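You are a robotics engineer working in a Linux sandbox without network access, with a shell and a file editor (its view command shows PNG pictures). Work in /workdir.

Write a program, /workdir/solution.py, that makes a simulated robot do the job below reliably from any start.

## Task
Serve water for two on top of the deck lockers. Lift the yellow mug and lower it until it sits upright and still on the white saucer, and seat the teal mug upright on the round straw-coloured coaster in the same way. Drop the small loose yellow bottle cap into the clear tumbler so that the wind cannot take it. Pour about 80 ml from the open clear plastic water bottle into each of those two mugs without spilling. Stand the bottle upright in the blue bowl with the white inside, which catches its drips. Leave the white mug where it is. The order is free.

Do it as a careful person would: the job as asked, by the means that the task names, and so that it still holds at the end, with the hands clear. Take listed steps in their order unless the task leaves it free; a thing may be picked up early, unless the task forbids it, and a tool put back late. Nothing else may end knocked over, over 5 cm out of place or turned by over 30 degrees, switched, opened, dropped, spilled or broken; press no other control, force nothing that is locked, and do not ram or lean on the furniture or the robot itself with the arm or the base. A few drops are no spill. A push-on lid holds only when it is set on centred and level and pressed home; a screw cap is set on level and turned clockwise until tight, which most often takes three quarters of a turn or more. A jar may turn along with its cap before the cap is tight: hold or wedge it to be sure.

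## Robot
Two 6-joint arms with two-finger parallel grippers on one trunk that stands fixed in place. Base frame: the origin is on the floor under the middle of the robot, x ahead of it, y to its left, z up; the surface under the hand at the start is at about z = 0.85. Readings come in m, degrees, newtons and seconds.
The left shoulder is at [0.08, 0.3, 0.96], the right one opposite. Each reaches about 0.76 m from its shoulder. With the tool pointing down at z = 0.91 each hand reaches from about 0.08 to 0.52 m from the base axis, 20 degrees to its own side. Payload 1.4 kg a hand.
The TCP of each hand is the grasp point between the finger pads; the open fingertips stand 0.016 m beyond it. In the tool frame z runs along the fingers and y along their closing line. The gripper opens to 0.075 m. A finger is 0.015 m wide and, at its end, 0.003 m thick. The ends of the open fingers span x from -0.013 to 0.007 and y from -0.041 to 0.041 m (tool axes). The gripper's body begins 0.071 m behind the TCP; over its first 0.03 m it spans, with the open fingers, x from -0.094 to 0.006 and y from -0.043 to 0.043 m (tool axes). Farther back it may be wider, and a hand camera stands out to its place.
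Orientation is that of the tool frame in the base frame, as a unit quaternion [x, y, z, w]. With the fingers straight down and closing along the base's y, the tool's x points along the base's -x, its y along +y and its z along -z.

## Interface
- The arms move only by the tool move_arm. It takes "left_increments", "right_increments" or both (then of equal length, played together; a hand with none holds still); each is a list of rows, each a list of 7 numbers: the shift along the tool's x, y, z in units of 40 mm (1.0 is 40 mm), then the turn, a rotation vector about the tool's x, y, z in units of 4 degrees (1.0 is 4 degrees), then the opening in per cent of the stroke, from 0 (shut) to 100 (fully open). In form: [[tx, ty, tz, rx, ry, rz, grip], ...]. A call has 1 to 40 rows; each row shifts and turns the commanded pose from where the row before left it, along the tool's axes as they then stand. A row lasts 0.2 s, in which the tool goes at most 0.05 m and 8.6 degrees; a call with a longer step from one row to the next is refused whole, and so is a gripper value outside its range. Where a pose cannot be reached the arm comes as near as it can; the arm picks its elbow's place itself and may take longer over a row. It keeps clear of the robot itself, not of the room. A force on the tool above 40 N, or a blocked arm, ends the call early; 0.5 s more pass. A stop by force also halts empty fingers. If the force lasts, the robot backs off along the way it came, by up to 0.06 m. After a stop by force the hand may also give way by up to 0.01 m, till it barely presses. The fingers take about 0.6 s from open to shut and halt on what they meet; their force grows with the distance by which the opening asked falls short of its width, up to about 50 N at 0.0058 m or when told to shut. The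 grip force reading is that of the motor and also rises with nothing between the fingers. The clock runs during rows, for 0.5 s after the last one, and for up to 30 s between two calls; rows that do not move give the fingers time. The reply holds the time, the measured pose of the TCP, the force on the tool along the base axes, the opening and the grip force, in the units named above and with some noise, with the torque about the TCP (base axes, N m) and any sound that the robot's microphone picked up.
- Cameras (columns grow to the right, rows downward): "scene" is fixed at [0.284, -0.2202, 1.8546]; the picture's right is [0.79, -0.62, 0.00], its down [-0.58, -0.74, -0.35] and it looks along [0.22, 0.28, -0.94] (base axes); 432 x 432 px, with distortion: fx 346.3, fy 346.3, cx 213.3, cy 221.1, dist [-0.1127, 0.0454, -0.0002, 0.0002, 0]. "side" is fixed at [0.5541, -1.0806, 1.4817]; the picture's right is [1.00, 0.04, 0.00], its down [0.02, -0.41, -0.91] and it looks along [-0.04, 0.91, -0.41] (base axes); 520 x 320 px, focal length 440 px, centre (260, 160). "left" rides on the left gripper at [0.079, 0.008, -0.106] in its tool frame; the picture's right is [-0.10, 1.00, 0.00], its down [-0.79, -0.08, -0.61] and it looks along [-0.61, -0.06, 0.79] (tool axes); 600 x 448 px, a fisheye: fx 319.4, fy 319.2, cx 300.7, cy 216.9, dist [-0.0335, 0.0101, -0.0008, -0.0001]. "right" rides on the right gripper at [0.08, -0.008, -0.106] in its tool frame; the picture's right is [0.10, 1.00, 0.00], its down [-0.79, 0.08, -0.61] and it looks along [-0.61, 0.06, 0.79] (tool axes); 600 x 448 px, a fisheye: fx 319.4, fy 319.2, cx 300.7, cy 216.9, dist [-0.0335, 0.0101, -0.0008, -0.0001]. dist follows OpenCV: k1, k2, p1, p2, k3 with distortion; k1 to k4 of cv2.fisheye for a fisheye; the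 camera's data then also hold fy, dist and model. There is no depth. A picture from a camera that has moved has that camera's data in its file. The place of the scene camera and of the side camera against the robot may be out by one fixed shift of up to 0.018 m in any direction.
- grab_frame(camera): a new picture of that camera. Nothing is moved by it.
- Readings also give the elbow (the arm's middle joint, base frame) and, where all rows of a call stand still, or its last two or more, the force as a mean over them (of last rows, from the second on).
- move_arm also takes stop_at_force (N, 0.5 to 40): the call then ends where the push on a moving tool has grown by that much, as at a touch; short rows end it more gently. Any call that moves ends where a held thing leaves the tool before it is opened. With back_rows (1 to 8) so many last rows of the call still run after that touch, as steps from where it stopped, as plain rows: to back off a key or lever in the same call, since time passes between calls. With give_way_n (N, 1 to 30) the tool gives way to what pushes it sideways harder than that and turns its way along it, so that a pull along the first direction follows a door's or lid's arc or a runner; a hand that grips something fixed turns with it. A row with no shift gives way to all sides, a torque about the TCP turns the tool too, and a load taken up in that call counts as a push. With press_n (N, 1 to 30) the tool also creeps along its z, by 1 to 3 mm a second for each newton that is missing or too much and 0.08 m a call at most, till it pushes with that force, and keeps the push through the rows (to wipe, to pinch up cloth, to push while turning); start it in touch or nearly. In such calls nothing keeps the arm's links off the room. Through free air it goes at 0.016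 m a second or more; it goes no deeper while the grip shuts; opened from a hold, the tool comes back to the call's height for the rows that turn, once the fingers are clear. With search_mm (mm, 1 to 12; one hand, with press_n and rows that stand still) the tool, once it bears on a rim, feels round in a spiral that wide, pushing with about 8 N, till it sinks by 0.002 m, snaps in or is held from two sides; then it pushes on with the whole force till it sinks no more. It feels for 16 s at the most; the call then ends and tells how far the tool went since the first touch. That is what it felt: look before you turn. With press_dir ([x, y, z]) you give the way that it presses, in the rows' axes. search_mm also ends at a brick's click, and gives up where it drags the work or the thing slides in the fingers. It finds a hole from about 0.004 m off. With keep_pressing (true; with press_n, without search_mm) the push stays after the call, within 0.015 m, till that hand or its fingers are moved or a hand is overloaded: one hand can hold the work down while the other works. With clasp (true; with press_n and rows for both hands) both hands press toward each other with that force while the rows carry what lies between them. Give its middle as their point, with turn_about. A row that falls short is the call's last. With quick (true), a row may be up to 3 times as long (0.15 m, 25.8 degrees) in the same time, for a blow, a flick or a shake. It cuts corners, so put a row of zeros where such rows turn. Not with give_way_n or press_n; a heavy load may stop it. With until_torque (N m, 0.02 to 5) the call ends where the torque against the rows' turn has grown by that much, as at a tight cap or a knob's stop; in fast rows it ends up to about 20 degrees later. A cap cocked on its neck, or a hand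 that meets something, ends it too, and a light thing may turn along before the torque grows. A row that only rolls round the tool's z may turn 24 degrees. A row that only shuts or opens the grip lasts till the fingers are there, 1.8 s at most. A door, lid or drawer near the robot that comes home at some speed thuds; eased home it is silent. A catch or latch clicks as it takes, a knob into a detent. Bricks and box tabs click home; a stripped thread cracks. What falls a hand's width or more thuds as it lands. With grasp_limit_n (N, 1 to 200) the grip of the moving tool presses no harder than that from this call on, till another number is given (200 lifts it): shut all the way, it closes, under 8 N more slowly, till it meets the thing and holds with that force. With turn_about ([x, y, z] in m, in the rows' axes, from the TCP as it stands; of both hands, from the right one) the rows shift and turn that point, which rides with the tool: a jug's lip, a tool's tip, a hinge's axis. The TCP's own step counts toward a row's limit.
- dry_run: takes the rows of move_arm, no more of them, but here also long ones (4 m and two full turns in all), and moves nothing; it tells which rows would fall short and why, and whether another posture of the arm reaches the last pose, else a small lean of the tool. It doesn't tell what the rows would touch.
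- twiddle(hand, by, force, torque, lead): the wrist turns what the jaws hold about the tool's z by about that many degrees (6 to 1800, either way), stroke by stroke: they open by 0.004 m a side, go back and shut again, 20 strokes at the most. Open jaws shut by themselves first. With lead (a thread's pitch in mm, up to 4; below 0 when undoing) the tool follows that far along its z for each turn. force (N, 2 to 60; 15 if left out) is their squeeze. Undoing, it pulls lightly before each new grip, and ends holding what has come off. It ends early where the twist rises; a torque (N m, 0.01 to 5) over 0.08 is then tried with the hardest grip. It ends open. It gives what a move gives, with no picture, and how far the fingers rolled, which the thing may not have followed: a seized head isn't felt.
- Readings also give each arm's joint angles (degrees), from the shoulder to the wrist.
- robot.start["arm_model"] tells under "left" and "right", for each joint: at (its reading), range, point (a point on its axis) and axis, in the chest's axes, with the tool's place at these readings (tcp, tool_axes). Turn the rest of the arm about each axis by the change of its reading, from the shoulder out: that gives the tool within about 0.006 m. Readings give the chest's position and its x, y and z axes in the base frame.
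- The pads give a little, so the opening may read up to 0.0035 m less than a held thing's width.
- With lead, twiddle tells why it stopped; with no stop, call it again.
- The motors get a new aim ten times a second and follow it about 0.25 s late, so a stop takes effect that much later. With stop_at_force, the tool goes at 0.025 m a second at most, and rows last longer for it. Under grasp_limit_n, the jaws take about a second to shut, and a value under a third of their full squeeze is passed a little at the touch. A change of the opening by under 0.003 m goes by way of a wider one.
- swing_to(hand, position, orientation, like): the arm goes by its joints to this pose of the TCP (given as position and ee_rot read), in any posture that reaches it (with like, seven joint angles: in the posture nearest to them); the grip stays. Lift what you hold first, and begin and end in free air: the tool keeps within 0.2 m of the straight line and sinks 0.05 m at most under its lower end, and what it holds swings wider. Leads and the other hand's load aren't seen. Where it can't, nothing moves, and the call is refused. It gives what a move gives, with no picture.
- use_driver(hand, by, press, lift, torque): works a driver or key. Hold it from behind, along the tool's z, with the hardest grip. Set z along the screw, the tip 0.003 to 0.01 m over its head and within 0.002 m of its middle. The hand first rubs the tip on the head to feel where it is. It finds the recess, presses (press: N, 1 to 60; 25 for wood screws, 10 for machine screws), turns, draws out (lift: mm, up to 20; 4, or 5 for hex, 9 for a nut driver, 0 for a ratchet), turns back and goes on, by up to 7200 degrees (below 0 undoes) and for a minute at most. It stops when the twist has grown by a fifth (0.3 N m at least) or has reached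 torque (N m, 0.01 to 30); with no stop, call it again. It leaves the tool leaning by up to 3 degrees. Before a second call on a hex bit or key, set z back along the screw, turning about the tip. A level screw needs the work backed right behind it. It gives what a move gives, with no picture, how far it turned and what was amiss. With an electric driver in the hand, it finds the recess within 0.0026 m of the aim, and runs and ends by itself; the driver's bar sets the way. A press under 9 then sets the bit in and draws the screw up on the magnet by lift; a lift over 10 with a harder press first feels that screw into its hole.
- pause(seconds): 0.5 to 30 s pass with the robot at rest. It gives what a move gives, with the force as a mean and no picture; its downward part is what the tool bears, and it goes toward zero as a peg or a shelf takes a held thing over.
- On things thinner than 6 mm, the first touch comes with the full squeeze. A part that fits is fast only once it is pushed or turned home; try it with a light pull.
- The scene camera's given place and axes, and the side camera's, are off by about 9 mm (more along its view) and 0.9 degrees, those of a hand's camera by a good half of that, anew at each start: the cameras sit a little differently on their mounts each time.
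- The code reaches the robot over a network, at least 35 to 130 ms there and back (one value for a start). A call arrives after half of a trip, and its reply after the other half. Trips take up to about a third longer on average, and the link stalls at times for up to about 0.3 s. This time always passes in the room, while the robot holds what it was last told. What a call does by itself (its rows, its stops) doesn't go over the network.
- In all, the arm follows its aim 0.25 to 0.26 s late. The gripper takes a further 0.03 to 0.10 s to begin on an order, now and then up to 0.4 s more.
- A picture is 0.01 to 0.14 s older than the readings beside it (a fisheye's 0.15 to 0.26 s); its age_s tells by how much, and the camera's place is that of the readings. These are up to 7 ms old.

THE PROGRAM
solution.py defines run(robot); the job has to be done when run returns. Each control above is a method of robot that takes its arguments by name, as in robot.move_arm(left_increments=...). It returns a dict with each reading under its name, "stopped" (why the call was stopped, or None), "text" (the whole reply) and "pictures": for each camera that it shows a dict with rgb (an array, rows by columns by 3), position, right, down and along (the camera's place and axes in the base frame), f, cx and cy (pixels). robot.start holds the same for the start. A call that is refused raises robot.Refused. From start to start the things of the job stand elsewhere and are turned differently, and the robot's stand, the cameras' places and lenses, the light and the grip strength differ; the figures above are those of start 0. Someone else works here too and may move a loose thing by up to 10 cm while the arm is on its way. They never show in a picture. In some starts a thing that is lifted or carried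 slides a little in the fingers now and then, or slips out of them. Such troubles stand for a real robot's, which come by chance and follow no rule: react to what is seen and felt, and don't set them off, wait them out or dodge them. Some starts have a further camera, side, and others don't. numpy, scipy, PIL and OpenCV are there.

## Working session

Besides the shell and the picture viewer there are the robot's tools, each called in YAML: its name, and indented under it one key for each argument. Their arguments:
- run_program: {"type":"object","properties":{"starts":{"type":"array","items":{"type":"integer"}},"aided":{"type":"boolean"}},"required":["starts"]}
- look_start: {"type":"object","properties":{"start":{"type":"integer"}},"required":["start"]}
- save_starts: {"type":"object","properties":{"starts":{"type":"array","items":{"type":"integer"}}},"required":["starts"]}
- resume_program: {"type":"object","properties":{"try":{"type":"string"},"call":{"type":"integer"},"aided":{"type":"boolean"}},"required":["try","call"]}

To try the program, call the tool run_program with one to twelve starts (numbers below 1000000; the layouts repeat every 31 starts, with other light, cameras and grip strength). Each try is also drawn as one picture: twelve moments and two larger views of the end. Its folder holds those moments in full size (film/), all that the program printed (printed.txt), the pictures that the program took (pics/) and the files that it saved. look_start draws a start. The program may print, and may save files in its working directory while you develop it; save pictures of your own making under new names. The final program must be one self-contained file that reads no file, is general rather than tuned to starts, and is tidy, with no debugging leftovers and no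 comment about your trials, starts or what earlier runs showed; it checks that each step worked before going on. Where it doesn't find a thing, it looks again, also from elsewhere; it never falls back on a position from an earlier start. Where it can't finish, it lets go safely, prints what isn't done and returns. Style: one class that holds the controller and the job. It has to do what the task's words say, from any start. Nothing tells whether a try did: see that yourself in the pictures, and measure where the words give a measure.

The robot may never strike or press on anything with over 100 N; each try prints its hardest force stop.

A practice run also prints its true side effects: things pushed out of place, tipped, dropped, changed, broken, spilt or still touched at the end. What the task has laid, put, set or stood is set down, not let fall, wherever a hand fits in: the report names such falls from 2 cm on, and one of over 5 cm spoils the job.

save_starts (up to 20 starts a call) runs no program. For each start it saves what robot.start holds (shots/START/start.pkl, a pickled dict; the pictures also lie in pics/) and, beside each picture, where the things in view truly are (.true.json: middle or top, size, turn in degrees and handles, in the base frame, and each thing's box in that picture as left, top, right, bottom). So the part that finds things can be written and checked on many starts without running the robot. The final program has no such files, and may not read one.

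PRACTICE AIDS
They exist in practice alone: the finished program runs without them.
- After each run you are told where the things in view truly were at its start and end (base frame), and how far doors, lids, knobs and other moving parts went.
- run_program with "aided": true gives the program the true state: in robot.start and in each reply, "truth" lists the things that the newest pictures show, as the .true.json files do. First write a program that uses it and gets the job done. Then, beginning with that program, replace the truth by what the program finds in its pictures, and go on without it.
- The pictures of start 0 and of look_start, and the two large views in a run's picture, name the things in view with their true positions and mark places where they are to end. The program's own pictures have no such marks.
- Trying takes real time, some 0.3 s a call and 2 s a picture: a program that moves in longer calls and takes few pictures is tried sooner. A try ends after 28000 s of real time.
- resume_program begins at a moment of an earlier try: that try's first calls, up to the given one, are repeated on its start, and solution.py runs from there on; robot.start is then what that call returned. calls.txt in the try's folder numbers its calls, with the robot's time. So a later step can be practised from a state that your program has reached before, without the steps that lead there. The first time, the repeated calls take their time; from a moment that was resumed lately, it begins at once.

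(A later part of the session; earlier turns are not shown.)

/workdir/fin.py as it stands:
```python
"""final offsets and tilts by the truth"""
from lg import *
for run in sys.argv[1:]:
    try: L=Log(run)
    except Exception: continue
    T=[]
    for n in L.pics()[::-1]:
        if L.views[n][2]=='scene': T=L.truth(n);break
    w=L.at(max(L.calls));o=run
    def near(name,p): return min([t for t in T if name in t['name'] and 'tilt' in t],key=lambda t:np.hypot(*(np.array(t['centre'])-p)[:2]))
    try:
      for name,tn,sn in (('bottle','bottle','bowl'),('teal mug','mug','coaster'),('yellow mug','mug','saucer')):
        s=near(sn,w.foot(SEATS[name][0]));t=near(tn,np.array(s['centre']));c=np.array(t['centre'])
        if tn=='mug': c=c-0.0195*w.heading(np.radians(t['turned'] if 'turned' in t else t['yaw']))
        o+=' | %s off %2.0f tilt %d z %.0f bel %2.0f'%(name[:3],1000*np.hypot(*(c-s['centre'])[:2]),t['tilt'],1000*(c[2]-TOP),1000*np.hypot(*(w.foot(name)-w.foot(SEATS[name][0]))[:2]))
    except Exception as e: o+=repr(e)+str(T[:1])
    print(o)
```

```bash
cd /workdir && mkdir -p bak/s024 && cp src/* bak/s024/ && for r in runs/024_*; do echo -n "$r: "; grep "splash\|measure\|aim_lip" $r/log.txt | awk '$3=="splash"{printf "%s:", $5} $3=="measure"{printf "%.0f ", $6} $3=="aim_lip"{printf "| "}'; echo; done; cat show.sh; python fin.py $(ls runs | grep 024_) 2>&1 | cut -c1-200
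```

```text
runs/024_start106: | 71.0:0 73.2:0 75.4:0 77.6:0 79.8:34 82.0:67 81.7:69 82.5:83 | 81.5:0 83.7:21 85.9:56 86.4:72 86.4:81 
runs/024_start108: | 71.0:0 73.2:0 75.4:0 77.6:0 79.8:34 82.0:66 81.9:68 82.7:88 | 81.7:2 83.9:34 86.1:70 85.5:82 
runs/024_start109: | 71.0:0 73.2:0 75.4:0 77.6:0 79.8:0 82.0:37 84.0:69 83.5:72 84.0:74 84.4:83 | 83.4:6 85.6:39 87.6:75 86.5:75 
runs/024_start113: | 71.0:0 73.2:0 75.4:0 77.6:0 79.8:24 82.0:54 82.9:75 82.5:78 | 81.5:0 83.7:22 85.9:52 86.9:78 
runs/024_start54: | 71.0:0 73.2:0 75.4:0 77.6:0 79.8:13 82.0:42 83.9:76 | 82.9:0 85.1:22 87.3:59 87.6:74 87.4:77 
runs/024_start56: | 71.0:0 73.2:0 75.4:0 77.6:0 79.8:27 82.0:60 82.3:74 82.2:74 82.6:81 | 81.6:0 83.8:20 86.0:53 86.8:70 87.0:80 
runs/024_start57: | 71.0:0 73.2:0 75.4:0 77.6:0 79.8:27 82.0:66 81.5:68 82.4:79 | 81.4:9 83.6:24 85.8:60 86.0:82 
runs/024_start58: | 71.0:0 73.2:0 75.4:0 77.6:0 79.8:20 82.0:46 83.6:76 | 82.6:18 84.8:52 85.6:76 
runs/024_start59: | 71.0:1 73.2:0 75.4:1 77.6:2 79.8:3 82.0:26 84.2:60 84.5:78 | 83.5:3 85.7:20 | 85.9:53 86.7:74 86.4:77 
runs/024_start60: | 71.0:0 73.2:0 75.4:0 77.6:0 79.8:18 82.0:40 84.2:74 83.3:74 83.8:77 | 82.8:25 85.0:68 84.2:67 85.2:69 86.0:83 
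runs/024_start61: | 71.0:0 73.2:0 75.4:0 77.6:0 79.8:35 82.0:68 81.7:71 82.2:72 82.8:93 | 81.8:0 84.0:3 86.2:50 86.8:67 87.1:77 
# show.sh run from to [filter-out]
awk -v a=$2 -v b=$3 '$1>=a && $1<=b' runs/$1/log.txt | grep -v "${4:-zzzz}" | sed "s/np.float64//g;s/array//g;s/  */ /g;s/'TRUE', //;s/picnic water //;s/, 'mid'.*//" | cut -c1-190
024_start106 | bot off  4 tilt 0 z 113 bel  3 | tea off  4 tilt 0 z 49 bel  3 | yel off  4 tilt 0 z 50 bel  4
024_start108 | bot off  4 tilt 1 z 114 bel  2 | tea off  5 tilt 0 z 49 bel  4 | yel off  2 tilt 0 z 50 bel  2
024_start109 | bot off  3 tilt 0 z 113 bel  4 | tea off  1 tilt 0 z 49 bel  3 | yel off  4 tilt 0 z 50 bel  3
024_start113 | bot off  5 tilt 0 z 113 bel  7 | tea off  2 tilt 0 z 49 bel  2 | yel off  4 tilt 0 z 50 bel  3
024_start54 | bot off  3 tilt 0 z 113 bel  3 | tea off  2 tilt 0 z 49 bel  4 | yel off  2 tilt 0 z 50 bel  3
024_start56 | bot off  2 tilt 0 z 113 bel  5 | tea off  4 tilt 0 z 49 bel  2 | yel off  2 tilt 0 z 50 bel  3
024_start57 | bot off  1 tilt 10 z 116 bel 585 | tea off  5 tilt 0 z 49 bel  5 | yel off 158 tilt 0 z 49 bel 221
024_start58 | bot off  2 tilt 0 z 113 bel  7 | tea off  3 tilt 0 z 49 bel  6 | yel off  2 tilt 0 z 50 bel  3
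024_start59 | bot off  5 tilt 0 z 113 bel  3 | tea off  6 tilt 0 z 49 bel  5 | yel off  4 tilt 0 z 50 bel  4
024_start60 | bot off  2 tilt 0 z 113 bel  2 | tea off  5 tilt 0 z 49 bel  5 | yel off  3 tilt 0 z 50 bel  4
024_start61 | bot off  3 tilt 0 z 113 bel  3 | tea off  5 tilt 0 z 49 bel  8 | yel off  2 tilt 0 z 50 bel  2
```

```bash
cd /workdir && grep -n "!!\|seat \|recover\|locate\|SLID\|WIDE\|set_aside\|let_go\| pick \| place " runs/024_start57/log.txt | cut -c1-170 | tail -70
```

```text
245:167 379.7  pick bottle [ 459.7 -483.3  857. ]
276:201 446.7  SLID bottle
301:216 499.3 seat bottle
304:216 499.3  pick bottle [ 460.3 -483.4  857. ] None
305:216 499.3  place right .
321:224 516.7   SLID bottle
331:232 526.8   WIDE bottle [96.7  0.1 21.1] [-55.5  -0.3 -14.4]
341:239 537.9   WIDE bottle [134.9   0.2   2.1] [-57.2  -0.3  -2.6]
361:255 567.3   locate bottle False [ 462.1 -486.9  856.8] [ 462.1 -486.9  856.8]
366:255 567.3   !! RuntimeError('the bottle does not show where it was let go')
367:255 567.3  !! RuntimeError('the bottle does not show where it was let go')
368:255 567.3 recover
374:265 592.4   locate bottle False [ 462.6 -487.2  856.8] [ 462.6 -487.2  856.8]
379:265 592.4   locate bottle False [ 462.6 -487.2  856.8] [ 462.6 -487.2  856.8]
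383:272 614.9   locate bottle False [ 466.2 -487.3  857.3] [ 466.2 -487.3  857.3]
388:272 614.9   locate bottle False [ 466.2 -487.3  857.3] [ 466.2 -487.3  857.3]
393:276 635.1   locate bottle False [ 466.2 -487.2  857.3] [ 466.2 -487.2  857.3]
397:283 655.7   locate bottle False [ 466.2 -487.2  857.3] [ 466.2 -487.2  857.3]
402:283 655.7   locate bottle False [ 466.2 -487.2  857.3] [ 466.2 -487.2  857.3]
406:285 673.9 seat bottle
407:285 673.9  pick bottle [ 463.1 -485.3  857. ] None
408:285 673.9   !! RuntimeError('the bottle was not found')
409:285 673.9  !! RuntimeError('the bottle was not found')
410:285 673.9 recover
418:293 682.8   locate bottle False [ 466.1 -487.1  857.3] [ 466.1 -487.1  857.3]
426:300 704.4   locate bottle False [ 466.1 -487.1  857.3] [ 466.1 -487.1  857.3]
431:304 722.8   locate bottle False [ 466.1 -487.1  857.3] [ 466.1 -487.1  857.3]
437:309 743.2   locate bottle False [ 466.  -487.1  857.3] [ 466.  -487.1  857.3]
441:311 758.3 seat bottle
442:311 758.3  pick bottle [ 463.4 -485.1  857. ] None
443:311 758.3   !! RuntimeError('the bottle was not found')
444:311 758.3  !! RuntimeError('the bottle was not found')
445:311 758.3 recover
451:317 767.2   locate bottle False [ 466.  -487.   857.3] [ 466.  -487.   857.3]
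459:324 785.6   locate bottle False [ 465.9 -487.1  857.3] [ 465.9 -487.1  857.3]
464:328 804.2   locate bottle False [ 466.  -487.1  857.3] [ 466.  -487.1  857.3]
470:333 824.5   locate bottle False [ 465.9 -487.1  857.3] [ 465.9 -487.1  857.3]
474:335 839.6 seat teal mug
475:335 839.6  pick teal mug [ 751.6 -128.6  854.9] None
496:353 868.0  place right .
505:357 877.3   SLID teal mug
514:362 883.9   SLID teal mug
524:368 892.6   SLID teal mug
556:398 932.8 seat yellow mug
557:398 932.8  pick yellow mug [723.4  22.8 856. ] None
577:420 974.9  place left .
584:422 977.0    !! RuntimeError('the right arm stopped: stopped in row 1 (left hand): the held thing left the tool; the commanded pose is now the measured one')
585:422 977.0   !! RuntimeError('the right arm stopped: stopped in row 1 (left hand): the held thing left the tool; the commanded pose is now the measured one')
586:422 977.0  !! RuntimeError('the right arm stopped: stopped in row 1 (left hand): the held thing left the tool; the commanded pose is now the measured one')
587:422 977.0 recover
590:427 982.4   SLID yellow mug
591:429 982.4   WIDE yellow mug [ 94.4 -23.8  26.4] [-53.4  -6.1 -19.8]
597:429 982.4   locate bottle False [ 466.  -486.8  857.3] [ 466.  -486.8  857.3]
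604:434 998.0   locate bottle True [ 466.  -486.8  857.3] [546.5  95.  850. ]
606:434 998.0 seat yellow mug
607:434 998.0  set_aside left
610:434 998.0   place left .
620:437 1019.6     !! RuntimeError('the left arm stopped: the yellow mug has slipped out')
621:437 1019.6    !! RuntimeError('the left arm stopped: the yellow mug has slipped out')
622:437 1019.6   !! RuntimeError('the left arm stopped: the yellow mug has slipped out')
623:437 1019.6  !! RuntimeError('the left arm stopped: the yellow mug has slipped out')
624:437 1019.6 recover
628:442 1023.1  locate bottle False [546.5  95.  850. ] [546.5  95.  850. ]
629:442 1023.1  locate yellow mug False [523.8 -72.5 850. ] [523.8 -72.5 850. ]
638:452 1047.8   locate yellow mug False [523.8 -72.5 850. ] [523.8 -72.5 850. ]
643:452 1047.8   locate yellow mug False [523.8 -72.5 850. ] [523.8 -72.5 850. ]
647:459 1069.3   locate yellow mug False [523.8 -72.5 850. ] [523.8 -72.5 850. ]
652:459 1069.3   locate yellow mug False [523.8 -72.5 850. ] [523.8 -72.5 850. ]
655:465 1088.0   locate yellow mug False [523.8 -72.5 850. ] [523.8 -72.5 850. ]
660:465 1088.0   locate yellow mug False [523.8 -72.5 850. ] [523.8 -72.5 850. ]
```

```bash
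cd /workdir && bash show.sh 024_start57 165 256 'settle\|travel\|splash\|lip miss' | cut -c1-210
```

```text
166 371.4 look left sau93 tea80 coa89 tum91 yel90 bot87
166 371.4 look right tea50 bot76
166 371.4 load bottle foot [ 503.5 -312.8 66.8] tilt [ 0.2 52.6] inhand [85.3 -0.5 18.2] [-55.6 0. -13.8] W 4.1 w 58.3 run 1 ('bottle', [0.499, -0.217, 0.962], 'tilt', 66, [0.88, 1.043]
166 371.4 measure teal mug 78.9 W 4.1 tilt 66.7 [66]
167 379.7 fill yellow mug
167 379.7 pick bottle [ 459.7 -483.3 857. ]
167 379.7 plan_pour yellow mug [549.5 66.4 850. ] . 0.01
167 379.7 -> None
167 379.7 plan_pour yellow mug [549.5 66.4 850. ] . 0.007
167 379.7 -> [([ 61.8, 132.6, 2.1]), ([ 507.2, 135.7, 989.3, -48.2, 57.9, -121.9]), '.']
171 390.3 look scene bow91 sau99 tea55 coa93 whi94 tum98 yel71 bot40
171 390.3 look right yel76 bot51
171 390.3 load bottle foot [ 631.6 -114.6 60. ] tilt [-2.6 -1.2] inhand [84.4 -0.5 19.6] [-55.4 -0. -14.6] W 4.0 w 58.2 run -0 ('bottle', [0.621, -0.118, 1.018], 'tilt', 3, [0.91, 1.126]
177 404.4 look left sau98 tum95 yel93 bot47
177 404.4 look right yel79 bot58
177 404.4 load bottle foot [625. -16.8 36.2] tilt [0.1 0.4] inhand [83.5 -0.5 20.5] [-55.4 0. -14.5] W 3.8 w 58.2 run -1 ('bottle', [0.618, -0.017, 0.993], 'tilt', 1, [0.886, 1.1]
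178 412.6 aim_lip yellow mug [1078.9 2314.3 36.2]
183 415.7 look right yel60 bot72
183 415.7 look left sau99 tum96 yel92 bot68
183 415.7 load bottle foot [687. -84. 60.4] tilt [-35.8 38.1] inhand [83.7 -0.5 20.5] [-55.3 0. -14.9] W 3.8 w 58.3 run -1 ('bottle', [0.615, -0.017, 0.955], 'tilt', 67, [0.874, 1.037]
189 423.0 look right yel64 bot73
189 423.0 look left sau98 tum97 yel93 bot72
189 423.0 load bottle foot [686.7 -87.2 61.8] tilt [-35.1 38.9] inhand [83.9 -0.6 20. ] [-55.4 0.1 -14.7] W 3.8 w 58.3 run -1 ('bottle', [0.617, -0.018, 0.956], 'tilt', 67, [0.875, 1.037]
192 429.4 SWING right stopped in row 2 (right hand): the arm was blocked z 952 -> 970
195 432.9 SWING right stopped in row 2 (right hand): the arm was blocked z 952 -> 974
197 442.9 SWING right stopped in row 40 (right hand): the arm was blocke z 959 -> 976
199 446.7 SWING right stopped in row 9 (right hand): the arm was blocked z 950 -> 973
201 446.7 SLID bottle
203 446.7 look left sau99 tum97 yel90 bot24
203 446.7 look right bot65
203 446.7 look scene bow92 sau99 tea55 coa93 whi95 tum99 yel54 bot84
203 446.7 look side bow93 sau97 tea53 coa87 whi93 yel62 bot93
203 446.7 load bottle foot [687.3 -78.3 52.7] tilt [-37. 36.3] inhand [83.8 -1. 24.8] [-54.7 0.5 -17. ] W 3.8 w 58.3 run -0 ('bottle', [0.616, -0.015, 0.952], 'tilt', 66, [0.869, 1.035]
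203 446.7 measure yellow mug 9.0 W 3.8 tilt 64.9 [66]
207 462.9 look left sau98 tum96 yel94 bot72
207 462.9 look right sau99 yel65 bot69
207 462.9 load bottle foot [694.5 -76.8 73.5] tilt [-38.6 35.7] inhand [84.5 -0.9 25.9] [-54.5 0.4 -17.5] W 3.7 w 58.3 run 1 ('bottle', [0.618, -0.013, 0.967], 'tilt', 67, [0.885, 1.049]
207 462.9 measure yellow mug 24.2 W 3.7 tilt 66.4 [67]
211 476.8 look left sau98 tum96 yel93 bot71
211 476.8 look right sau99 yel66 bot69
211 476.8 load bottle foot [694.8 -77.8 76.9] tilt [-38.6 35.7] inhand [84.7 -0.8 26.1] [-54.5 0.4 -17.6] W 3.6 w 58.3 run 1 ('bottle', [0.619, -0.015, 0.97], 'tilt', 67, [0.888, 1.052]
211 476.8 measure yellow mug 59.5 W 3.6 tilt 66.6 [67]
215 490.9 look left sau98 tum95 yel92 bot70
215 490.9 look right sau97 yel67 bot71
215 490.9 load bottle foot [694.7 -78.6 77.9] tilt [-38.5 35.9] inhand [84.7 -0.8 26.2] [-54.5 0.4 -17.7] W 3.2 w 58.3 run 1 ('bottle', [0.619, -0.015, 0.971], 'tilt', 67, [0.889, 1.053]
215 490.9 measure yellow mug 81.8 W 3.2 tilt 66.7 [67]
216 499.3 seat bottle
216 499.3 plan_placing right [ 460.3 -483.4 857. ]
216 499.3 -> [([-24.6, 0. ]), (0.026560799218714237)]
216 499.3 pick bottle [ 460.3 -483.4 857. ] None
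216 499.3 place right .
216 499.3 plan_placing right [ 460.3 -483.4 857. ]
216 499.3 -> [([-24.6, 0. ]), (0.026560799218714237)]
216 499.3 plan_placing right [ 460.3 -483.4 857. ]
216 499.3 -> [([-24.6, 0. ]), (0.026560799218714237)]
217 503.7 plan_placing right [ 460.3 -483.4 857. ]
217 503.7 -> [([-24.6, 0. ]), (0.026560799218714237)]
220 510.9 look right coa88 bot73
220 510.9 look scene bow93 sau99 tea61 coa93 whi94 tum99 yel68 bot60
220 510.9 load bottle foot [ 512.1 -408.1 80.7] tilt [-0.9 0.6] inhand [84.9 -0.7 26.1] [-54.6 0.3 -17.4] W 3.0 w 58.2 run 1 ('bottle', [0.503, -0.409, 1.037], 'tilt', 2, [0.93, 1.145]
220 510.9 plan_placing right [ 459.6 -482.9 857. ]
220 510.9 -> [([-24.6, 0. ]), (0.02682198677212)]
224 516.7 SLID bottle
225 516.7 look right bot44
225 516.7 look scene bow90 sau99 tea65 coa93 whi94 tum99 yel70 bot44
225 516.7 look left bow84 tea61 whi89
225 516.7 look side bow93 sau98 tea57 coa87 whi93 tum96 yel64 bot70
225 516.7 load bottle foot [ 447.3 -476.2 77. ] tilt [ 3.7 -1.9] inhand [97.9 -0.1 12.9] [-55.8 -0.2 -13.2] W 3.0 w 58.2 run 12 ('bottle', [0.454, -0.485, 1.039], 'tilt', 2, [0.931, 1.147]
225 516.7 plan_placing right [ 459.7 -483.7 857. ]
225 516.7 -> [([-24.7, 0. ]), (0.03002539227902889)]
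232 526.8 WIDE bottle [96.7 0.1 21.1] [-55.5 -0.3 -14.4]
232 526.8 look right bot60
232 526.8 look scene bow90 sau99 tea64 coa93 whi94 tum99 yel71 bot46
232 526.8 look left bow84 tea50 whi84 bot4
232 526.8 look side bow93 sau98 tea56 coa87 whi93 tum96 yel63 bot70
232 526.8 load bottle foot [ 468.4 -489.9 92. ] tilt [-3.3 2. ] inhand [95.4 -0.1 18.5] [-55.1 -0. -15.6] W 3.0 w 58.2 run 10 ('bottle', [0.458, -0.489, 1.049], 'tilt', 6, [0.939, 1.16]
232 526.8 plan_placing right [ 459.3 -483.6 857. ]
232 526.8 -> [([-24.7, 0. ]), (0.030025988325476646)]
239 537.9 WIDE bottle [134.9 0.2 2.1] [-57.2 -0.3 -2.6]
239 537.9 look right bot23
239 537.9 look scene bow90 sau99 tea65 coa93 whi94 tum99 yel71 bot40
239 537.9 look left bow79 tea53 whi84 bot13
239 537.9 look side bow92 sau98 tea57 coa87 whi93 tum96 yel63 bot65
239 537.9 load bottle foot [ 455.3 -482.3 78.1] tilt [ 1.2 -0.5] inhand [96.6 -0.1 18.8] [-55.1 0. -15.8] W 3.0 w 58.3 run 11 ('bottle', [0.455, -0.487, 1.036], 'tilt', 3, [0.927, 1.144]
239 537.9 plan_placing right [ 459.3 -483.5 857. ]
239 537.9 -> [([-24.7, 0. ]), (0.030030160650610923)]
246 552.6 look right bot29
246 552.6 look scene bow89 sau99 tea65 coa93 whi94 tum99 yel70 bot62
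246 552.6 look left bow80 tea51 whi86 bot65
246 552.6 load bottle foot [ 455.8 -479.7 25.6] tilt [ 1.5 -1. ] inhand [96.1 -0.2 13.4] [-55.6 0. -13.6] W 3.0 w 58.2 run 10 ('bottle', [0.458, -0.488, 0.98], 'tilt', 4, [0.87, 1.089]
248 559.8 lower right [ 468.1 -487.6 951.5 -24.7 13.8 0. ]
249 562.8 -> width 0.0582 38.7 err [ 0.8 -1.6 6.5] [ 463.4 -487.1 10.9]
249 562.8 step_back right
249 562.8 grip right 0.075 5
250 564.7 -> width 0.0751 0.0 err [-0.3 -0.1 0.4] None
255 567.3 locate bottle False [ 462.1 -486.9 856.8] [ 462.1 -486.9 856.8]
255 567.3 look right bot11
255 567.3 look scene bow79 sau99 tea65 coa93 whi94 tum99 yel70
255 567.3 look left bow95 tea55 whi91 bot15
255 567.3 look side bow94 sau98 tea59 coa87 whi93 tum96 yel63
255 567.3 !! RuntimeError('the bottle does not show where it was let go')
255 567.3 !! RuntimeError('the bottle does not show where it was let go')
255 567.3 recover
```

View /workdir/runs/024_start57/film.png

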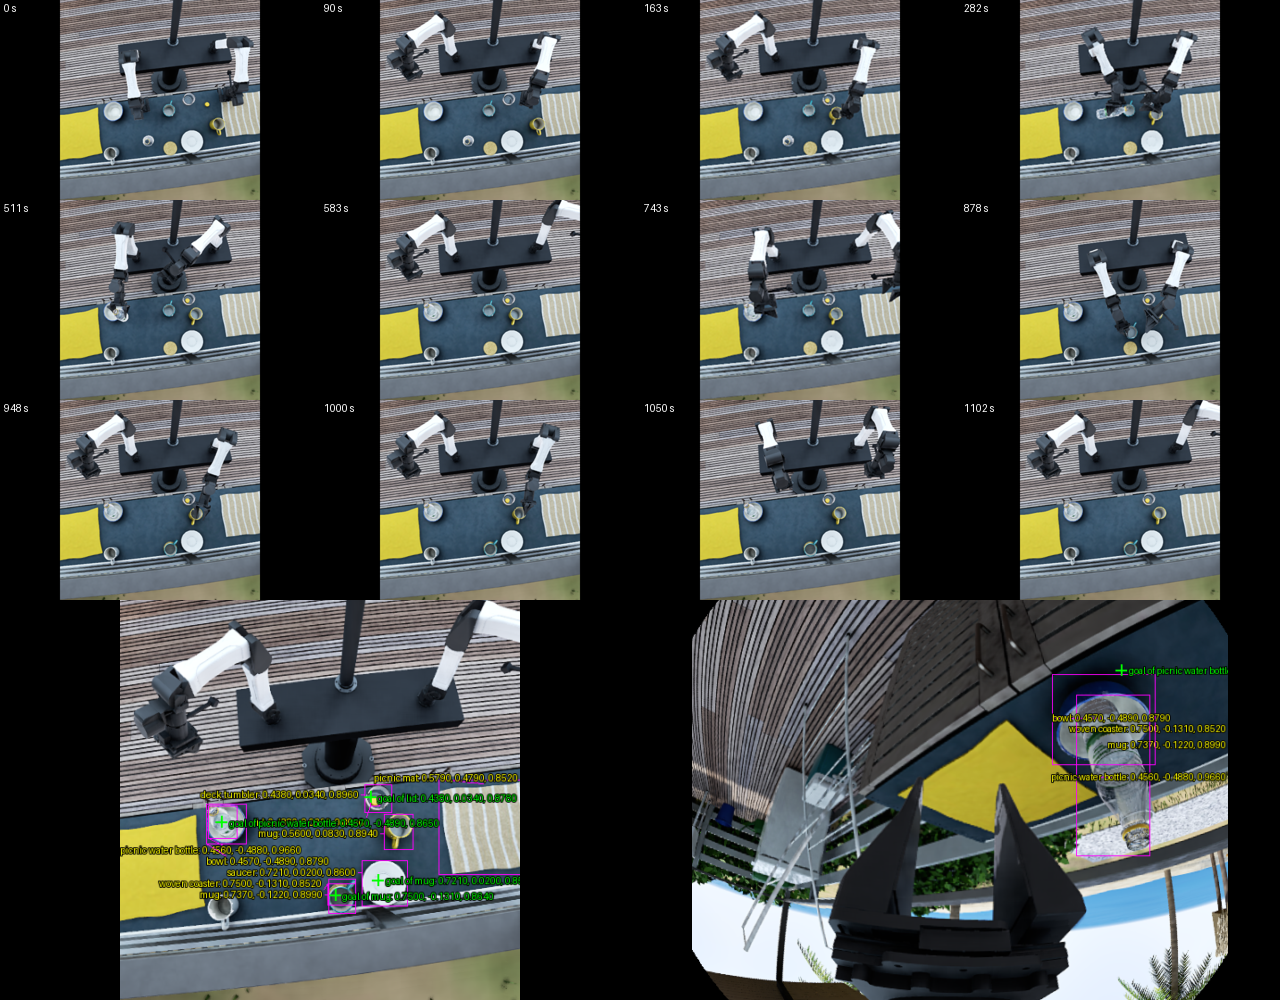

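```bash
cd /workdir && cat src/c_see.py
```

```text
    # ------------------------------------------------------------------ pictures

    def start_filter(self):
        """One Gaussian state: the things' feet, the fixed cameras' errors, each arm's joint offsets, backlash
        and shift, and how each hand's load lies in it.  At first an arm's shift makes up for its offsets."""
        arm = np.r_[np.array([1, 1.5, 2, 2.2, 2.2, 2.5, 0.3, 0.3, 0.4, 1.2, 1, 1]) * DEG, [0.004] * 3]
        spreads = {name: np.array([1.0, 1.0, 1e-4]) for name in OUTLINES}
        spreads.update({name: np.r_[[0.014] * 3, [1.0 * DEG] * 3] for name in self.fixed})
        spreads.update({hand: arm for hand in SIDE})
        spreads.update({(hand, "load"): np.ones(6) for hand in SIDE})
        ends = np.cumsum([len(spread) for spread in spreads.values()])
        self.slot = {name: slice(end - len(spreads[name]), end) for name, end in zip(spreads, ends)}
        self.spread = np.concatenate(list(spreads.values()))
        self.state, root = np.zeros(ends[-1]), np.diag(self.spread)
        self.known, self.handle, self.votes, self.mount, self.seen_at = [], {}, {}, {}, {}
        for hand in SIDE:
            picture, (position, axes) = self.robot.start["pictures"][hand], self.reading(hand)
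            self.mount[hand] = [(picture["position"] - position) @ axes, axes.T @ self.picture_axes(picture)]
            self.seen_at[hand] = self.read_joints(hand)
            first, shifts = self.slot[hand].start, self.twist(lambda: self.true_frame(hand), [hand], position)[:3]
            root[first + 12:first + 15, first:first + 6] = -shifts[:, first:first + 6] * arm[:6]
        self.covariance = root @ root.T

    def restart(self, key, values, spreads):
        slot = self.slot[key]
        self.state[slot] = values
        self.covariance[slot, :] = self.covariance[:, slot] = 0
        self.covariance[slot, slot] = np.diag(np.square(spreads))

    def foot(self, name):
        return self.state[self.slot[name]].copy()

    def put(self, name, foot, spread=0.01):
        """Starts tracking a standing thing afresh at this place."""
        self.restart(name, foot, [spread, spread, 0.001 if foot[2] > TOP + 0.001 else 1e-4])
        self.votes.pop(name, None)
        if name not in self.known:
            self.known.append(name)

    def forget(self, name):
        if name in self.known:
            self.known.remove(name)

    @staticmethod
    def picture_axes(picture):
        return Rotation.from_matrix(np.array([picture["right"], picture["down"], picture["along"]]).T).as_matrix()

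    def snap(self, camera):
        """Takes a picture and notes how the robot stood in it."""
        picture = self.robot.grab_frame(camera=camera)["pictures"][camera]
        view = dict(picture, camera=camera, maps={}, image=picture["rgb"].astype(np.float32),
                    joints={hand: self.read_joints(hand) for hand in SIDE},
                    widths={hand: self.reply[hand + "_width"] for hand in SIDE})
        self.place_camera(view)
        return view

    def camera_frame(self, view):
        camera = view["camera"]
        if camera in SIDE:
            position, axes = self.true_frame(camera, view["joints"][camera])
            return position + axes @ self.mount[camera][0], axes @ self.mount[camera][1]
        error = self.state[self.slot[camera]]
        return view["position"] + error[:3], Rotation.from_rotvec(error[3:]).as_matrix() @ self.picture_axes(view)

    def place_camera(self, view):
        view["eye"], view["axes"] = self.camera_frame(view)

    def twist(self, frame, keys, pivot):
        """How a frame shifts and turns about a pivot with these parts of the state: 6 by the state's size."""
        origin, axes = frame()
        jacobian = np.zeros((6, len(self.state)))
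        for index in np.r_[tuple(self.slot[key] for key in keys)]:
            self.state[index] += 1e-5
            moved, turned = frame()
            self.state[index] -= 1e-5
            change = turned @ axes.T
            jacobian[:, index] = np.r_[moved + change @ (pivot - origin) - pivot, change[[2, 0, 1], [1, 2, 0]]] / 1e-5
        return jacobian

    def twists(self, view, names):
        """For each thing, how it moves against the camera with the state."""
        camera = self.twist(lambda: self.camera_frame(view), [view["camera"]], view["eye"])
        return {name: self.twist(lambda: self.thing_frame(name, view["joints"]),
                                 [hand, (hand, "load")] if hand else [name], view["eye"]) - camera
                for name, hand in zip(names, map(self.holder, names))}

    @staticmethod
    def lens(view, rays):
        """Pixels of rays given in the camera's axes."""
        x, y, z = np.moveaxis(rays, -1, 0)
        k = [float(value) for value in view.get("dist", np.zeros(5))]
        if view.get("model") == "fisheye":
            radius = np.hypot(x, y) + 1e-9
            angle = np.minimum(np.arctan2(radius, z), 1.7)
            square = angle * angle
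            scale = angle * (1 + square * (k[0] + square * (k[1] + square * (k[2] + square * k[3])))) / radius
            u, v = x * scale, y * scale
        else:
            depth = np.maximum(z, 1e-3)
            x, y = np.clip(x / depth, -2, 2), np.clip(y / depth, -2, 2)
            square = x * x + y * y
            scale = 1 + square * (k[0] + square * (k[1] + square * k[4]))
            u = x * scale + 2 * k[2] * x * y + k[3] * (square + 2 * x * x)
            v = y * scale + k[2] * (square + 2 * y * y) + 2 * k[3] * x * y
        return np.stack([view["cx"] + view["f"] * u, view["cy"] + view.get("fy", view["f"]) * v], -1)

    def project(self, view, points):
        return self.lens(view, (points - view["eye"]) @ view["axes"])

    @staticmethod
    def sample(image, pixels, outside=np.nan):
        flat = pixels.reshape(-1, 2).astype(np.float32)
        padded = np.concatenate([flat, np.zeros((1024 - len(flat) % 1024, 2), np.float32)]).reshape(-1, 1024, 2)
        values = cv2.remap(image, padded, None, cv2.INTER_LINEAR, borderValue=[outside] * 4)
        return values.reshape((-1,) + image.shape[2:])[:len(flat)].reshape(pixels.shape[:-1] + image.shape[2:])

    @staticmethod
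    def channel(view, name):
        """A colour channel, in units of a clear edge.  That of the thin band on the bottle's neck is blank
        wherever something broad has its colour."""
        if name not in view["maps"]:
            weights, step = CHANNELS[name]
            image = view["maps"][name] = cv2.GaussianBlur(view["image"] @ np.float32(weights) / step, (0, 0), 0.7)
            if name == "band":
                disc = cv2.getStructuringElement(cv2.MORPH_ELLIPSE, (13, 13))
                broad = cv2.morphologyEx(np.uint8(cv2.medianBlur(image, 5) > 0.6), cv2.MORPH_OPEN, disc)
                image[cv2.dilate(broad, disc[4:-4, 4:-4]) > 0] = np.nan
        return view["maps"][name]

    def holder(self, name):
        return next((hand for hand in SIDE if self.held[hand] == name), None)

    def loads(self):
        return [name for name in self.held.values() if name]

    def load_frame(self, hand):
        """The foot and axes of a hand's load, in the tool's axes."""
        values = self.state[self.slot[hand, "load"]]
        return values[:3].copy(), Rotation.from_rotvec(values[3:]).as_matrix()

    def set_load(self, hand, frame):
        self.state[self.slot[hand, "load"]] = np.r_[frame[0], Rotation.from_matrix(frame[1]).as_rotvec()]

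    @staticmethod
    def hold_height(frame):
        """How far up a load with this frame the fingertips are."""
        return (APEX - frame[0]) @ frame[1][:, 2]

    @staticmethod
    def slid(frame, drop, tilt=np.eye(3)):
        """A load's frame after it has run down its own axis by so much, and has turned about the TCP."""
        return (frame[0] - np.multiply.outer(drop, frame[1][:, 2])) @ tilt.T, tilt @ frame[1]

    def thing_frame(self, name, joints=None):
        """A thing's foot and axes, whether it stands or is held."""
        hand = self.holder(name)
        if not hand:
            return self.foot(name), np.eye(3)
        (position, axes), (foot, lie) = self.true_frame(hand, joints and joints[hand]), self.load_frame(hand)
        return position + axes @ foot, axes @ lie

    def hull_points(self, name):
        """Points whose convex hulls make up a thing, in its own axes."""
        circle = self.heading(np.linspace(0, 2 * np.pi, 20, endpoint=False))
        parts = [np.concatenate([circle * radius + UP * z for z in (0, height / 2, height)])
                 for radius, height in BODIES[name]]
        if name == "bowl":
            parts[0][:20] *= 0.6
        if name in self.handle:
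            parts.append(HANDLE[:, :1] * self.heading(self.handle[name]) + HANDLE[:, 1:] * UP)
        return parts

    def free_mask(self, view, name=None, foot=None):
        """For each pixel, how deep the view of this thing is free; BEHIND marks other things in its background."""
        mask = np.full(view["image"].shape[:2], 2 * BEHIND, np.float32)
        covers, eye, ahead = [], view["eye"], view["axes"][:, 2]
        for hand in SIDE:
            position, axes = self.true_frame(hand, view["joints"][hand])
            if hand == view["camera"]:
                for finger in np.split(self.both_fingers(FINGER_HULL, view["widths"][hand]), 2):
                    between = [finger + k * (corner - finger) for corner in finger for k in (0.33, 0.67, 1)]
                    covers.append((0, position + np.concatenate(between) @ axes.T, 4))
                for edge in np.arange(-0.05, 0.05, 0.02):
                    plate = [(x, y, z) for x in (0.008, -0.1) for y in (edge, edge + 0.02) for z in (-0.058, -0.1)]
                    covers.append((0, position + np.array(plate) @ axes.T, 4))
                continue
            spheres = np.concatenate([self.both_fingers(FINGER, view["widths"][hand]), PALM])
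            centres, radii = self.forward(hand, view["joints"][hand], links=True)
            centres = np.concatenate([centres, position + spheres[:, :3] @ axes.T])
            for centre, radius in zip(centres, np.r_[radii, spheres[:, 3]]):
                if (centre - eye) @ ahead > radius:
                    covers.append((np.linalg.norm(centre - eye) - radius, centre + BALL * (radius + 0.008), 1))
        seat = SEATS[name][0] if name in SEATS else None
        for other in self.known + self.loads():
            there, axes = self.thing_frame(other, view["joints"])
            if other != name and (there - eye) @ ahead > 0:
                hides = other != seat if foot is None else self.hides(other, there, name, foot, eye)
                covers += [(0 if hides else BEHIND, there + part @ axes.T, 2) for part in self.hull_points(other)]
        for depth, points, border in sorted(covers, key=lambda cover: -cover[0]):
            hull = cv2.convexHull(np.clip(self.project(view, points), -3000, 3000).astype(np.int32))
            cv2.fillConvexPoly(mask, hull, depth)
            cv2.polylines(mask, [hull], True, depth, 2 * border)
        if view["camera"] in SIDE:
            cv2.circle(mask, (int(view["cx"]), int(view["cy"])), int(1.02 * view["f"]) + 100, 0, 200)
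        return mask

    def in_sight(self, view, mask, rays, channel=None):
        """Which points, given from the camera, the mask leaves free.  Clear plastic needs a free background too."""
        depth = 1.5 * BEHIND if channel == "pale" else np.linalg.norm(rays, axis=-1)
        return self.sample(mask, self.lens(view, np.float32(rays @ view["axes"])), 0) > depth

    def hides(self, other, there, name, foot, eye):
        """Whether another thing is in front of this one where they overlap."""
        if self.holder(other) or self.holder(name):
            return bool(self.holder(other))
        if other in ("saucer", "coaster", "cap") or (name, other) == ("cap", "tumbler"):
            return False
        if name in ("saucer", "coaster"):
            return True
        if np.hypot(*(there - foot)[:2]) < 0.03:
            return name == "bowl"
        return np.hypot(*(there - eye)[:2]) < np.hypot(*(foot - eye)[:2])

    def outline(self, name, eye, axes):
        """A thing's edges as seen from eyes (..., 3), all relative to its foot.  For each feature: points,
        tangents, outward normals, which points show, the channel and its sign."""
        eye = (eye @ axes)[..., None, :]
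        facing, distance = np.arctan2(eye[..., 1], eye[..., 0]), np.hypot(eye[..., 0], eye[..., 1])
        features = []
        for kind, radius, height, channel, sign in OUTLINES[name]:
            flank = np.arccos(np.minimum(1, radius / (distance + 1e-9)))
            if kind == "side":
                height = np.tile(np.linspace(*height, 8), 2)
                radial = self.heading(facing + flank * np.repeat([1, -1], 8))
                tangents, outward, shows = UP + 0 * radial, radial, flank + 0 * height > 0.3
            else:
                around = np.linspace(-np.pi, np.pi, 32, endpoint=False)
                radial = self.heading(facing + around)
                tangents, rise, near = np.cross(UP, radial), eye[..., 2] - height, np.abs(around) < flank
                shows = {"ring": rise + 0 * around > 0.15 * distance, "top": near != (rise > 0),
                         "foot": near == (rise > 0), "face": np.abs(around) < flank - 0.25}[kind]
                outward = {"top": radial + UP, "foot": radial - UP, "face": 0 * radial - UP}.get(kind, radial)
            points = radial * radius + np.multiply.outer(height, UP)
            normals = self.unit(np.cross(tangents, points - eye))
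            normals *= np.sign((normals * outward).sum(-1, keepdims=True))
            if channel in AGAINST_DARK:
                shows = shows & (self.unit(eye - points) @ axes[2] > 0.26)
            features.append((points @ axes.T, tangents @ axes.T, normals @ axes.T, shows, channel, sign))
        return features

    def evidence(self, view, name, feet, mask, reach=0.003, axes=np.eye(3)):
        """For each of these feet: the summed edge evidence and the number of edge points in sight.  A background
        of its own colour does not speak against a single foot that is checked, but it does in a search."""
        total = count = 0
        rays = (feet - view["eye"]).astype(np.float32)
        for points, _, normals, shows, channel, sign in self.outline(name, -rays, axes):
            points = points + rays[..., None, :]
            step = normals * np.maximum(reach, 1.5 * np.linalg.norm(rays, axis=-1) / view["f"])[..., None, None]
            inner, outer = (self.lens(view, np.float32((points + k * step) @ view["axes"]))
                            for k in (-0.5 if channel == "band" else -1, 1))
            strong, weak = (self.sample(self.channel(view, channel), pixels) for pixels in (inner, outer)[::sign])
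            contrast = np.tanh(strong - weak)
            if feet.ndim == 1 and sign == 1 and channel not in AGAINST_DARK:
                shows = shows & ((weak < 0.8) | (contrast > 0.3))
            shows = shows & np.isfinite(contrast) & self.in_sight(view, mask, points, channel)
            total, count = total + np.where(shows, contrast, 0).sum(-1), count + shows.sum(-1)
        return total, count

    def support(self, view, name, mask=None, reach=0.003):
        """The edge evidence for a thing being where it is believed to be, and its points in sight."""
        if name == "bottle" and view["camera"] not in SIDE and self.seated(name):
            return 0, 0  # from afar it does not show against the bowl
        foot, axes = self.thing_frame(name, view["joints"])
        return self.evidence(view, name, foot, self.free_mask(view, name, foot) if mask is None else mask, reach, axes)

    def find_edges(self, view, points, tangents, normals, image, width):
        """Looks across an outline for the nearest step down in the image.  Gives the points that found one,
        how their pixels move across the edge as they shift, and how far off they lie."""
        pixels = self.project(view, points)
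        slopes = np.stack([self.project(view, points + 1e-5 * axis) - pixels for axis in np.eye(3)], -1) / 1e-5
        along = np.einsum("nij,nj->ni", slopes, tangents)
        across = self.unit(along[:, ::-1] * [1, -1])
        gradients = np.einsum("ni,nij->nj", across, slopes)
        flip = np.sign((gradients * normals).sum(-1, keepdims=True))
        offsets = np.arange(-width - 1.5, width + 1.6, 0.5)
        profiles = self.sample(image, pixels[:, None] + offsets[:, None] * (across * flip)[:, None])
        steps, offsets = np.nan_to_num(profiles[:, :-4] - profiles[:, 4:]), offsets[3:-3]
        peaks = (steps[:, 1:-1] >= steps[:, :-2]) & (steps[:, 1:-1] >= steps[:, 2:])
        merit = np.where(peaks, steps[:, 1:-1], 0) * np.exp(-0.5 * (offsets / width) ** 2)
        best, rows = merit.argmax(1), np.arange(len(points))
        before, peak, after = (steps[rows, best + k] for k in range(3))
        misses = offsets[best] + 0.25 * (before - after) / np.minimum(before - 2 * peak + after, -1e-6)
        good = (merit[rows, best] > 0.15) & ((points - view["eye"]) @ view["axes"][:, 2] > 0.02)
        return points[good], (gradients * flip)[good], misses[good]

    def edge_rows(self, view, name, width, mask):
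        """All edge measurements of a thing, with their weights."""
        (foot, axes), rows = self.thing_frame(name, view["joints"]), []
        for points, tangents, normals, shows, channel, sign in self.outline(name, view["eye"] - foot, axes):
            shows = shows & self.in_sight(view, mask, foot + points - view["eye"], channel)
            points, gradients, misses = self.find_edges(view, foot + points[shows], tangents[shows], normals[shows],
                                                        sign * self.channel(view, channel), width)
            doubt = 0.0015 if name in ("bottle", "tumbler") else 0.0008
            variances = (0.5 ** 2 + doubt ** 2 * (gradients ** 2).sum(-1)) * max(1, len(points) / 6)
            rows.append((points, gradients, misses, 1 / variances))
        return [np.concatenate(column) for column in zip(*rows)]

    @staticmethod
    def robust_step(design, misses, weights, width, information, drift):
        """A Gauss-Newton step that discounts stray edges; drift is how far the prior mean was left."""
        step = np.zeros(design.shape[1])
        for scale in (1.5, 1.0, 0.6, 0.4, 0.4):
            damped = weights / (1 + ((misses - design @ step) / (scale * width)) ** 2)
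            normal = information + design.T @ (design * damped[:, None])
            step = np.linalg.solve(normal, design.T @ (misses * damped) - information @ drift)
        return step, normal

    def age(self, view):
        """Lets old knowledge fade: things creep a little, and an arm's backlash changes as it moves."""
        for name in self.known:
            slot = self.slot[name]
            self.covariance[slot, slot] += np.diag([0.0004 ** 2, 0.0004 ** 2, 0])
        for hand in SIDE:
            travel = np.abs(view["joints"][hand] - self.seen_at[hand]).max()
            keep = 0.97 * np.exp(-travel / (45 * DEG))
            play, load = slice(self.slot[hand].start + 6, self.slot[hand].start + 12), self.slot[hand, "load"]
            self.state[play] *= keep
            self.covariance[play, :] *= keep
            self.covariance[:, play] *= keep
            self.covariance[play, play] += np.diag(self.spread[play] ** 2) * (1 - keep ** 2)
            if self.held[hand]:
                self.covariance[load, load] += self.slide(hand, 0.001, 0.7 * DEG)
            self.seen_at[hand] = view["joints"][hand]
        self.place_camera(view)

    def slide(self, hand, shift, turn):
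        """The covariance of a load's sliding between the pads, and of its turning about the TCP.  The pads hold
        the bottle squarely, while a mug can rock on them."""
        jacobian = self.twist(lambda: self.load_frame(hand), [(hand, "load")], np.zeros(3))
        back, rock = np.linalg.inv(jacobian[:, self.slot[hand, "load"]]), 0.12 if self.held[hand] == "bottle" else 0.5
        return back @ np.diag(np.square([shift, 0.7 * rock * shift, shift, rock * turn, turn, rock * turn])) @ back.T

    def edges(self, view, masks):
        """The outlines of these things that are in sight: names, rays, normals and the images that show them."""
        edges = []
        for name, mask in masks.items():
            foot, axes = self.thing_frame(name, view["joints"])
            for points, _, normals, shows, channel, sign in self.outline(name, view["eye"] - foot, axes):
                rays = foot + points - view["eye"]
                shows = shows & self.in_sight(view, mask, rays, channel)
                if shows.any():
                    edges.append((name, rays[shows], normals[shows], sign * self.channel(view, channel)))
        return edges

    def likeliest(self, sights):
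        """The draw of six normal variables that best fits edges to their pictures.  A sight is a view, its
        edges, and the matrix that turns a draw into their shift and turn about the camera."""
        elite = np.zeros((1, 6))
        for count, width, keep in ((1500, 1.4, 25), (600, 0.6, 15), (400, 0.35, 8), (300, 0.18, 4), (200, 0.08, 1)):
            draws = elite[np.arange(count) % len(elite)] + width * self.random.standard_normal((count, 6))
            draws[:len(elite)] = elite
            scores = -0.5 * (draws ** 2).sum(-1)
            for view, edges, root in sights:
                blur = np.linalg.norm(root.T @ np.r_[np.eye(3), np.cross(np.eye(3), edges[0][1][0])]) / np.sqrt(3)
                moves = draws @ root.T
                turns = np.float32(Rotation.from_rotvec(moves[:, 3:]).as_matrix().transpose(0, 2, 1) @ view["axes"])
                shifts = np.float32(moves[:, None, :3] @ view["axes"])
                for _, rays, normals, image in edges:
                    step = normals * np.clip(0.6 * width * blur, 0.0025, 0.018)
                    inner, outer = (self.sample(image, self.lens(view, np.float32(rays + k * step) @ turns + shifts))
                                    for k in (-1, 1))
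                    scores += np.nan_to_num(np.tanh(inner - outer)).sum(-1)
            elite = draws[np.argsort(-scores)[:keep]]
        return elite[0]

    def align(self, view, names):
        """Coarse search for how these things lie against the camera as a whole, within the uncertainty."""
        edges = self.edges(view, self.masks(view, names))
        if sum(len(edge[1]) for edge in edges) >= 12:
            jacobian = np.mean(list(self.twists(view, sorted({edge[0] for edge in edges})).values()), axis=0)
            spread = jacobian @ self.covariance @ jacobian.T + np.eye(6) * 1e-10
            root = np.linalg.cholesky(spread)
            move = root @ self.likeliest([(view, edges, root)])
            self.state += self.covariance @ jacobian.T @ np.linalg.solve(spread, move)
            self.place_camera(view)

    def masks(self, view, names):
        return {name: self.free_mask(view, name, self.thing_frame(name, view["joints"])[0]) for name in names}

    def absorb(self, view):
        """Updates the filter with one new picture: first the standing things, which fix the camera, then the loads."""
        self.age(view)
        for group in [self.known] + [[name] for name in self.loads()]:
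            prior = self.state.copy()
            self.align(view, group)
            self.fit([view], group, prior)

    def fit(self, views, names, prior):
        """Fits the state to the edges of those of the named things that show where they are expected."""
        information, sights = np.linalg.inv(self.covariance), []
        for view in views:
            self.place_camera(view)
            for name, mask in self.masks(view, names).items():
                total, count = self.support(view, name, mask, 0.004)
                if count >= 8 and total >= SURE[name] * count:
                    sights.append((view, name, mask, self.twists(view, [name])[name]))
        if not sights:
            self.state = prior.copy()
        for widest in (7, 4, 3, 2, 2) * bool(sights):
            blocks = []
            for view, name, mask, twist in sights:
                self.place_camera(view)
                width = widest if view["camera"] in SIDE else min(widest, 3)
                points, gradients, misses, weights = self.edge_rows(view, name, width, mask)
                design = np.c_[gradients, np.cross(points - view["eye"], gradients)] @ twist
                blocks.append((design, misses, weights, np.full(len(misses), width)))
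            step, normal = self.robust_step(*map(np.concatenate, zip(*blocks)), information, self.state - prior)
            self.state += step
            self.covariance = np.linalg.inv((normal + normal.T) / 2)
        for view in views:
            self.place_camera(view)

    def calibrate_mount(self, view):
        """Finds where a hand's camera sits, from the edges of the open fingers.  Tells whether it worked."""
        hand = view["camera"]
        position, axes = self.true_frame(hand, view["joints"][hand])
        opening, steps = view["widths"][hand], np.linspace(0, 1, 4, endpoint=False)[:, None]
        points = (FINGER_EDGES[:, :-1, None] + steps * np.diff(FINGER_EDGES, axis=1)[:, :, None]).reshape(-1, 3)
        tangents = np.repeat(np.diff(FINGER_EDGES, axis=1), len(steps), 1).reshape(-1, 3)
        outward = np.repeat([[0, -1, 0], [0, 1, 0]], len(points) // 2, 0)
        points = position + self.both_fingers(points, opening) @ axes.T
        tangents, outward = (self.both_fingers(vectors, 0) @ axes.T for vectors in (tangents, outward))
        dark, nominal = -self.channel(view, "red"), self.mount[hand][0].copy()
        shifts = self.random.normal(0, 0.006, (4000, 1, 3))
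        inner, outer = (self.sample(dark, self.project(view, points + k * outward - shifts @ axes.T))
                        for k in (-0.002, 0.002))
        self.mount[hand][0] = nominal + shifts[np.nan_to_num(np.tanh(inner - outer)).sum(-1).argmax(), 0]
        for width in (5, 3, 2, 2):
            self.place_camera(view)
            _, gradients, misses = self.find_edges(view, points, tangents, outward, dark, width)
            self.mount[hand][0] += self.robust_step(-gradients @ axes, misses, 0.3, width,
                                                    np.eye(3) / 0.005 ** 2, self.mount[hand][0] - nominal)[0]
        if (np.abs(misses) < 1).sum() < 0.7 * len(points):
            self.mount[hand][0] = nominal
            return False
        return True
```

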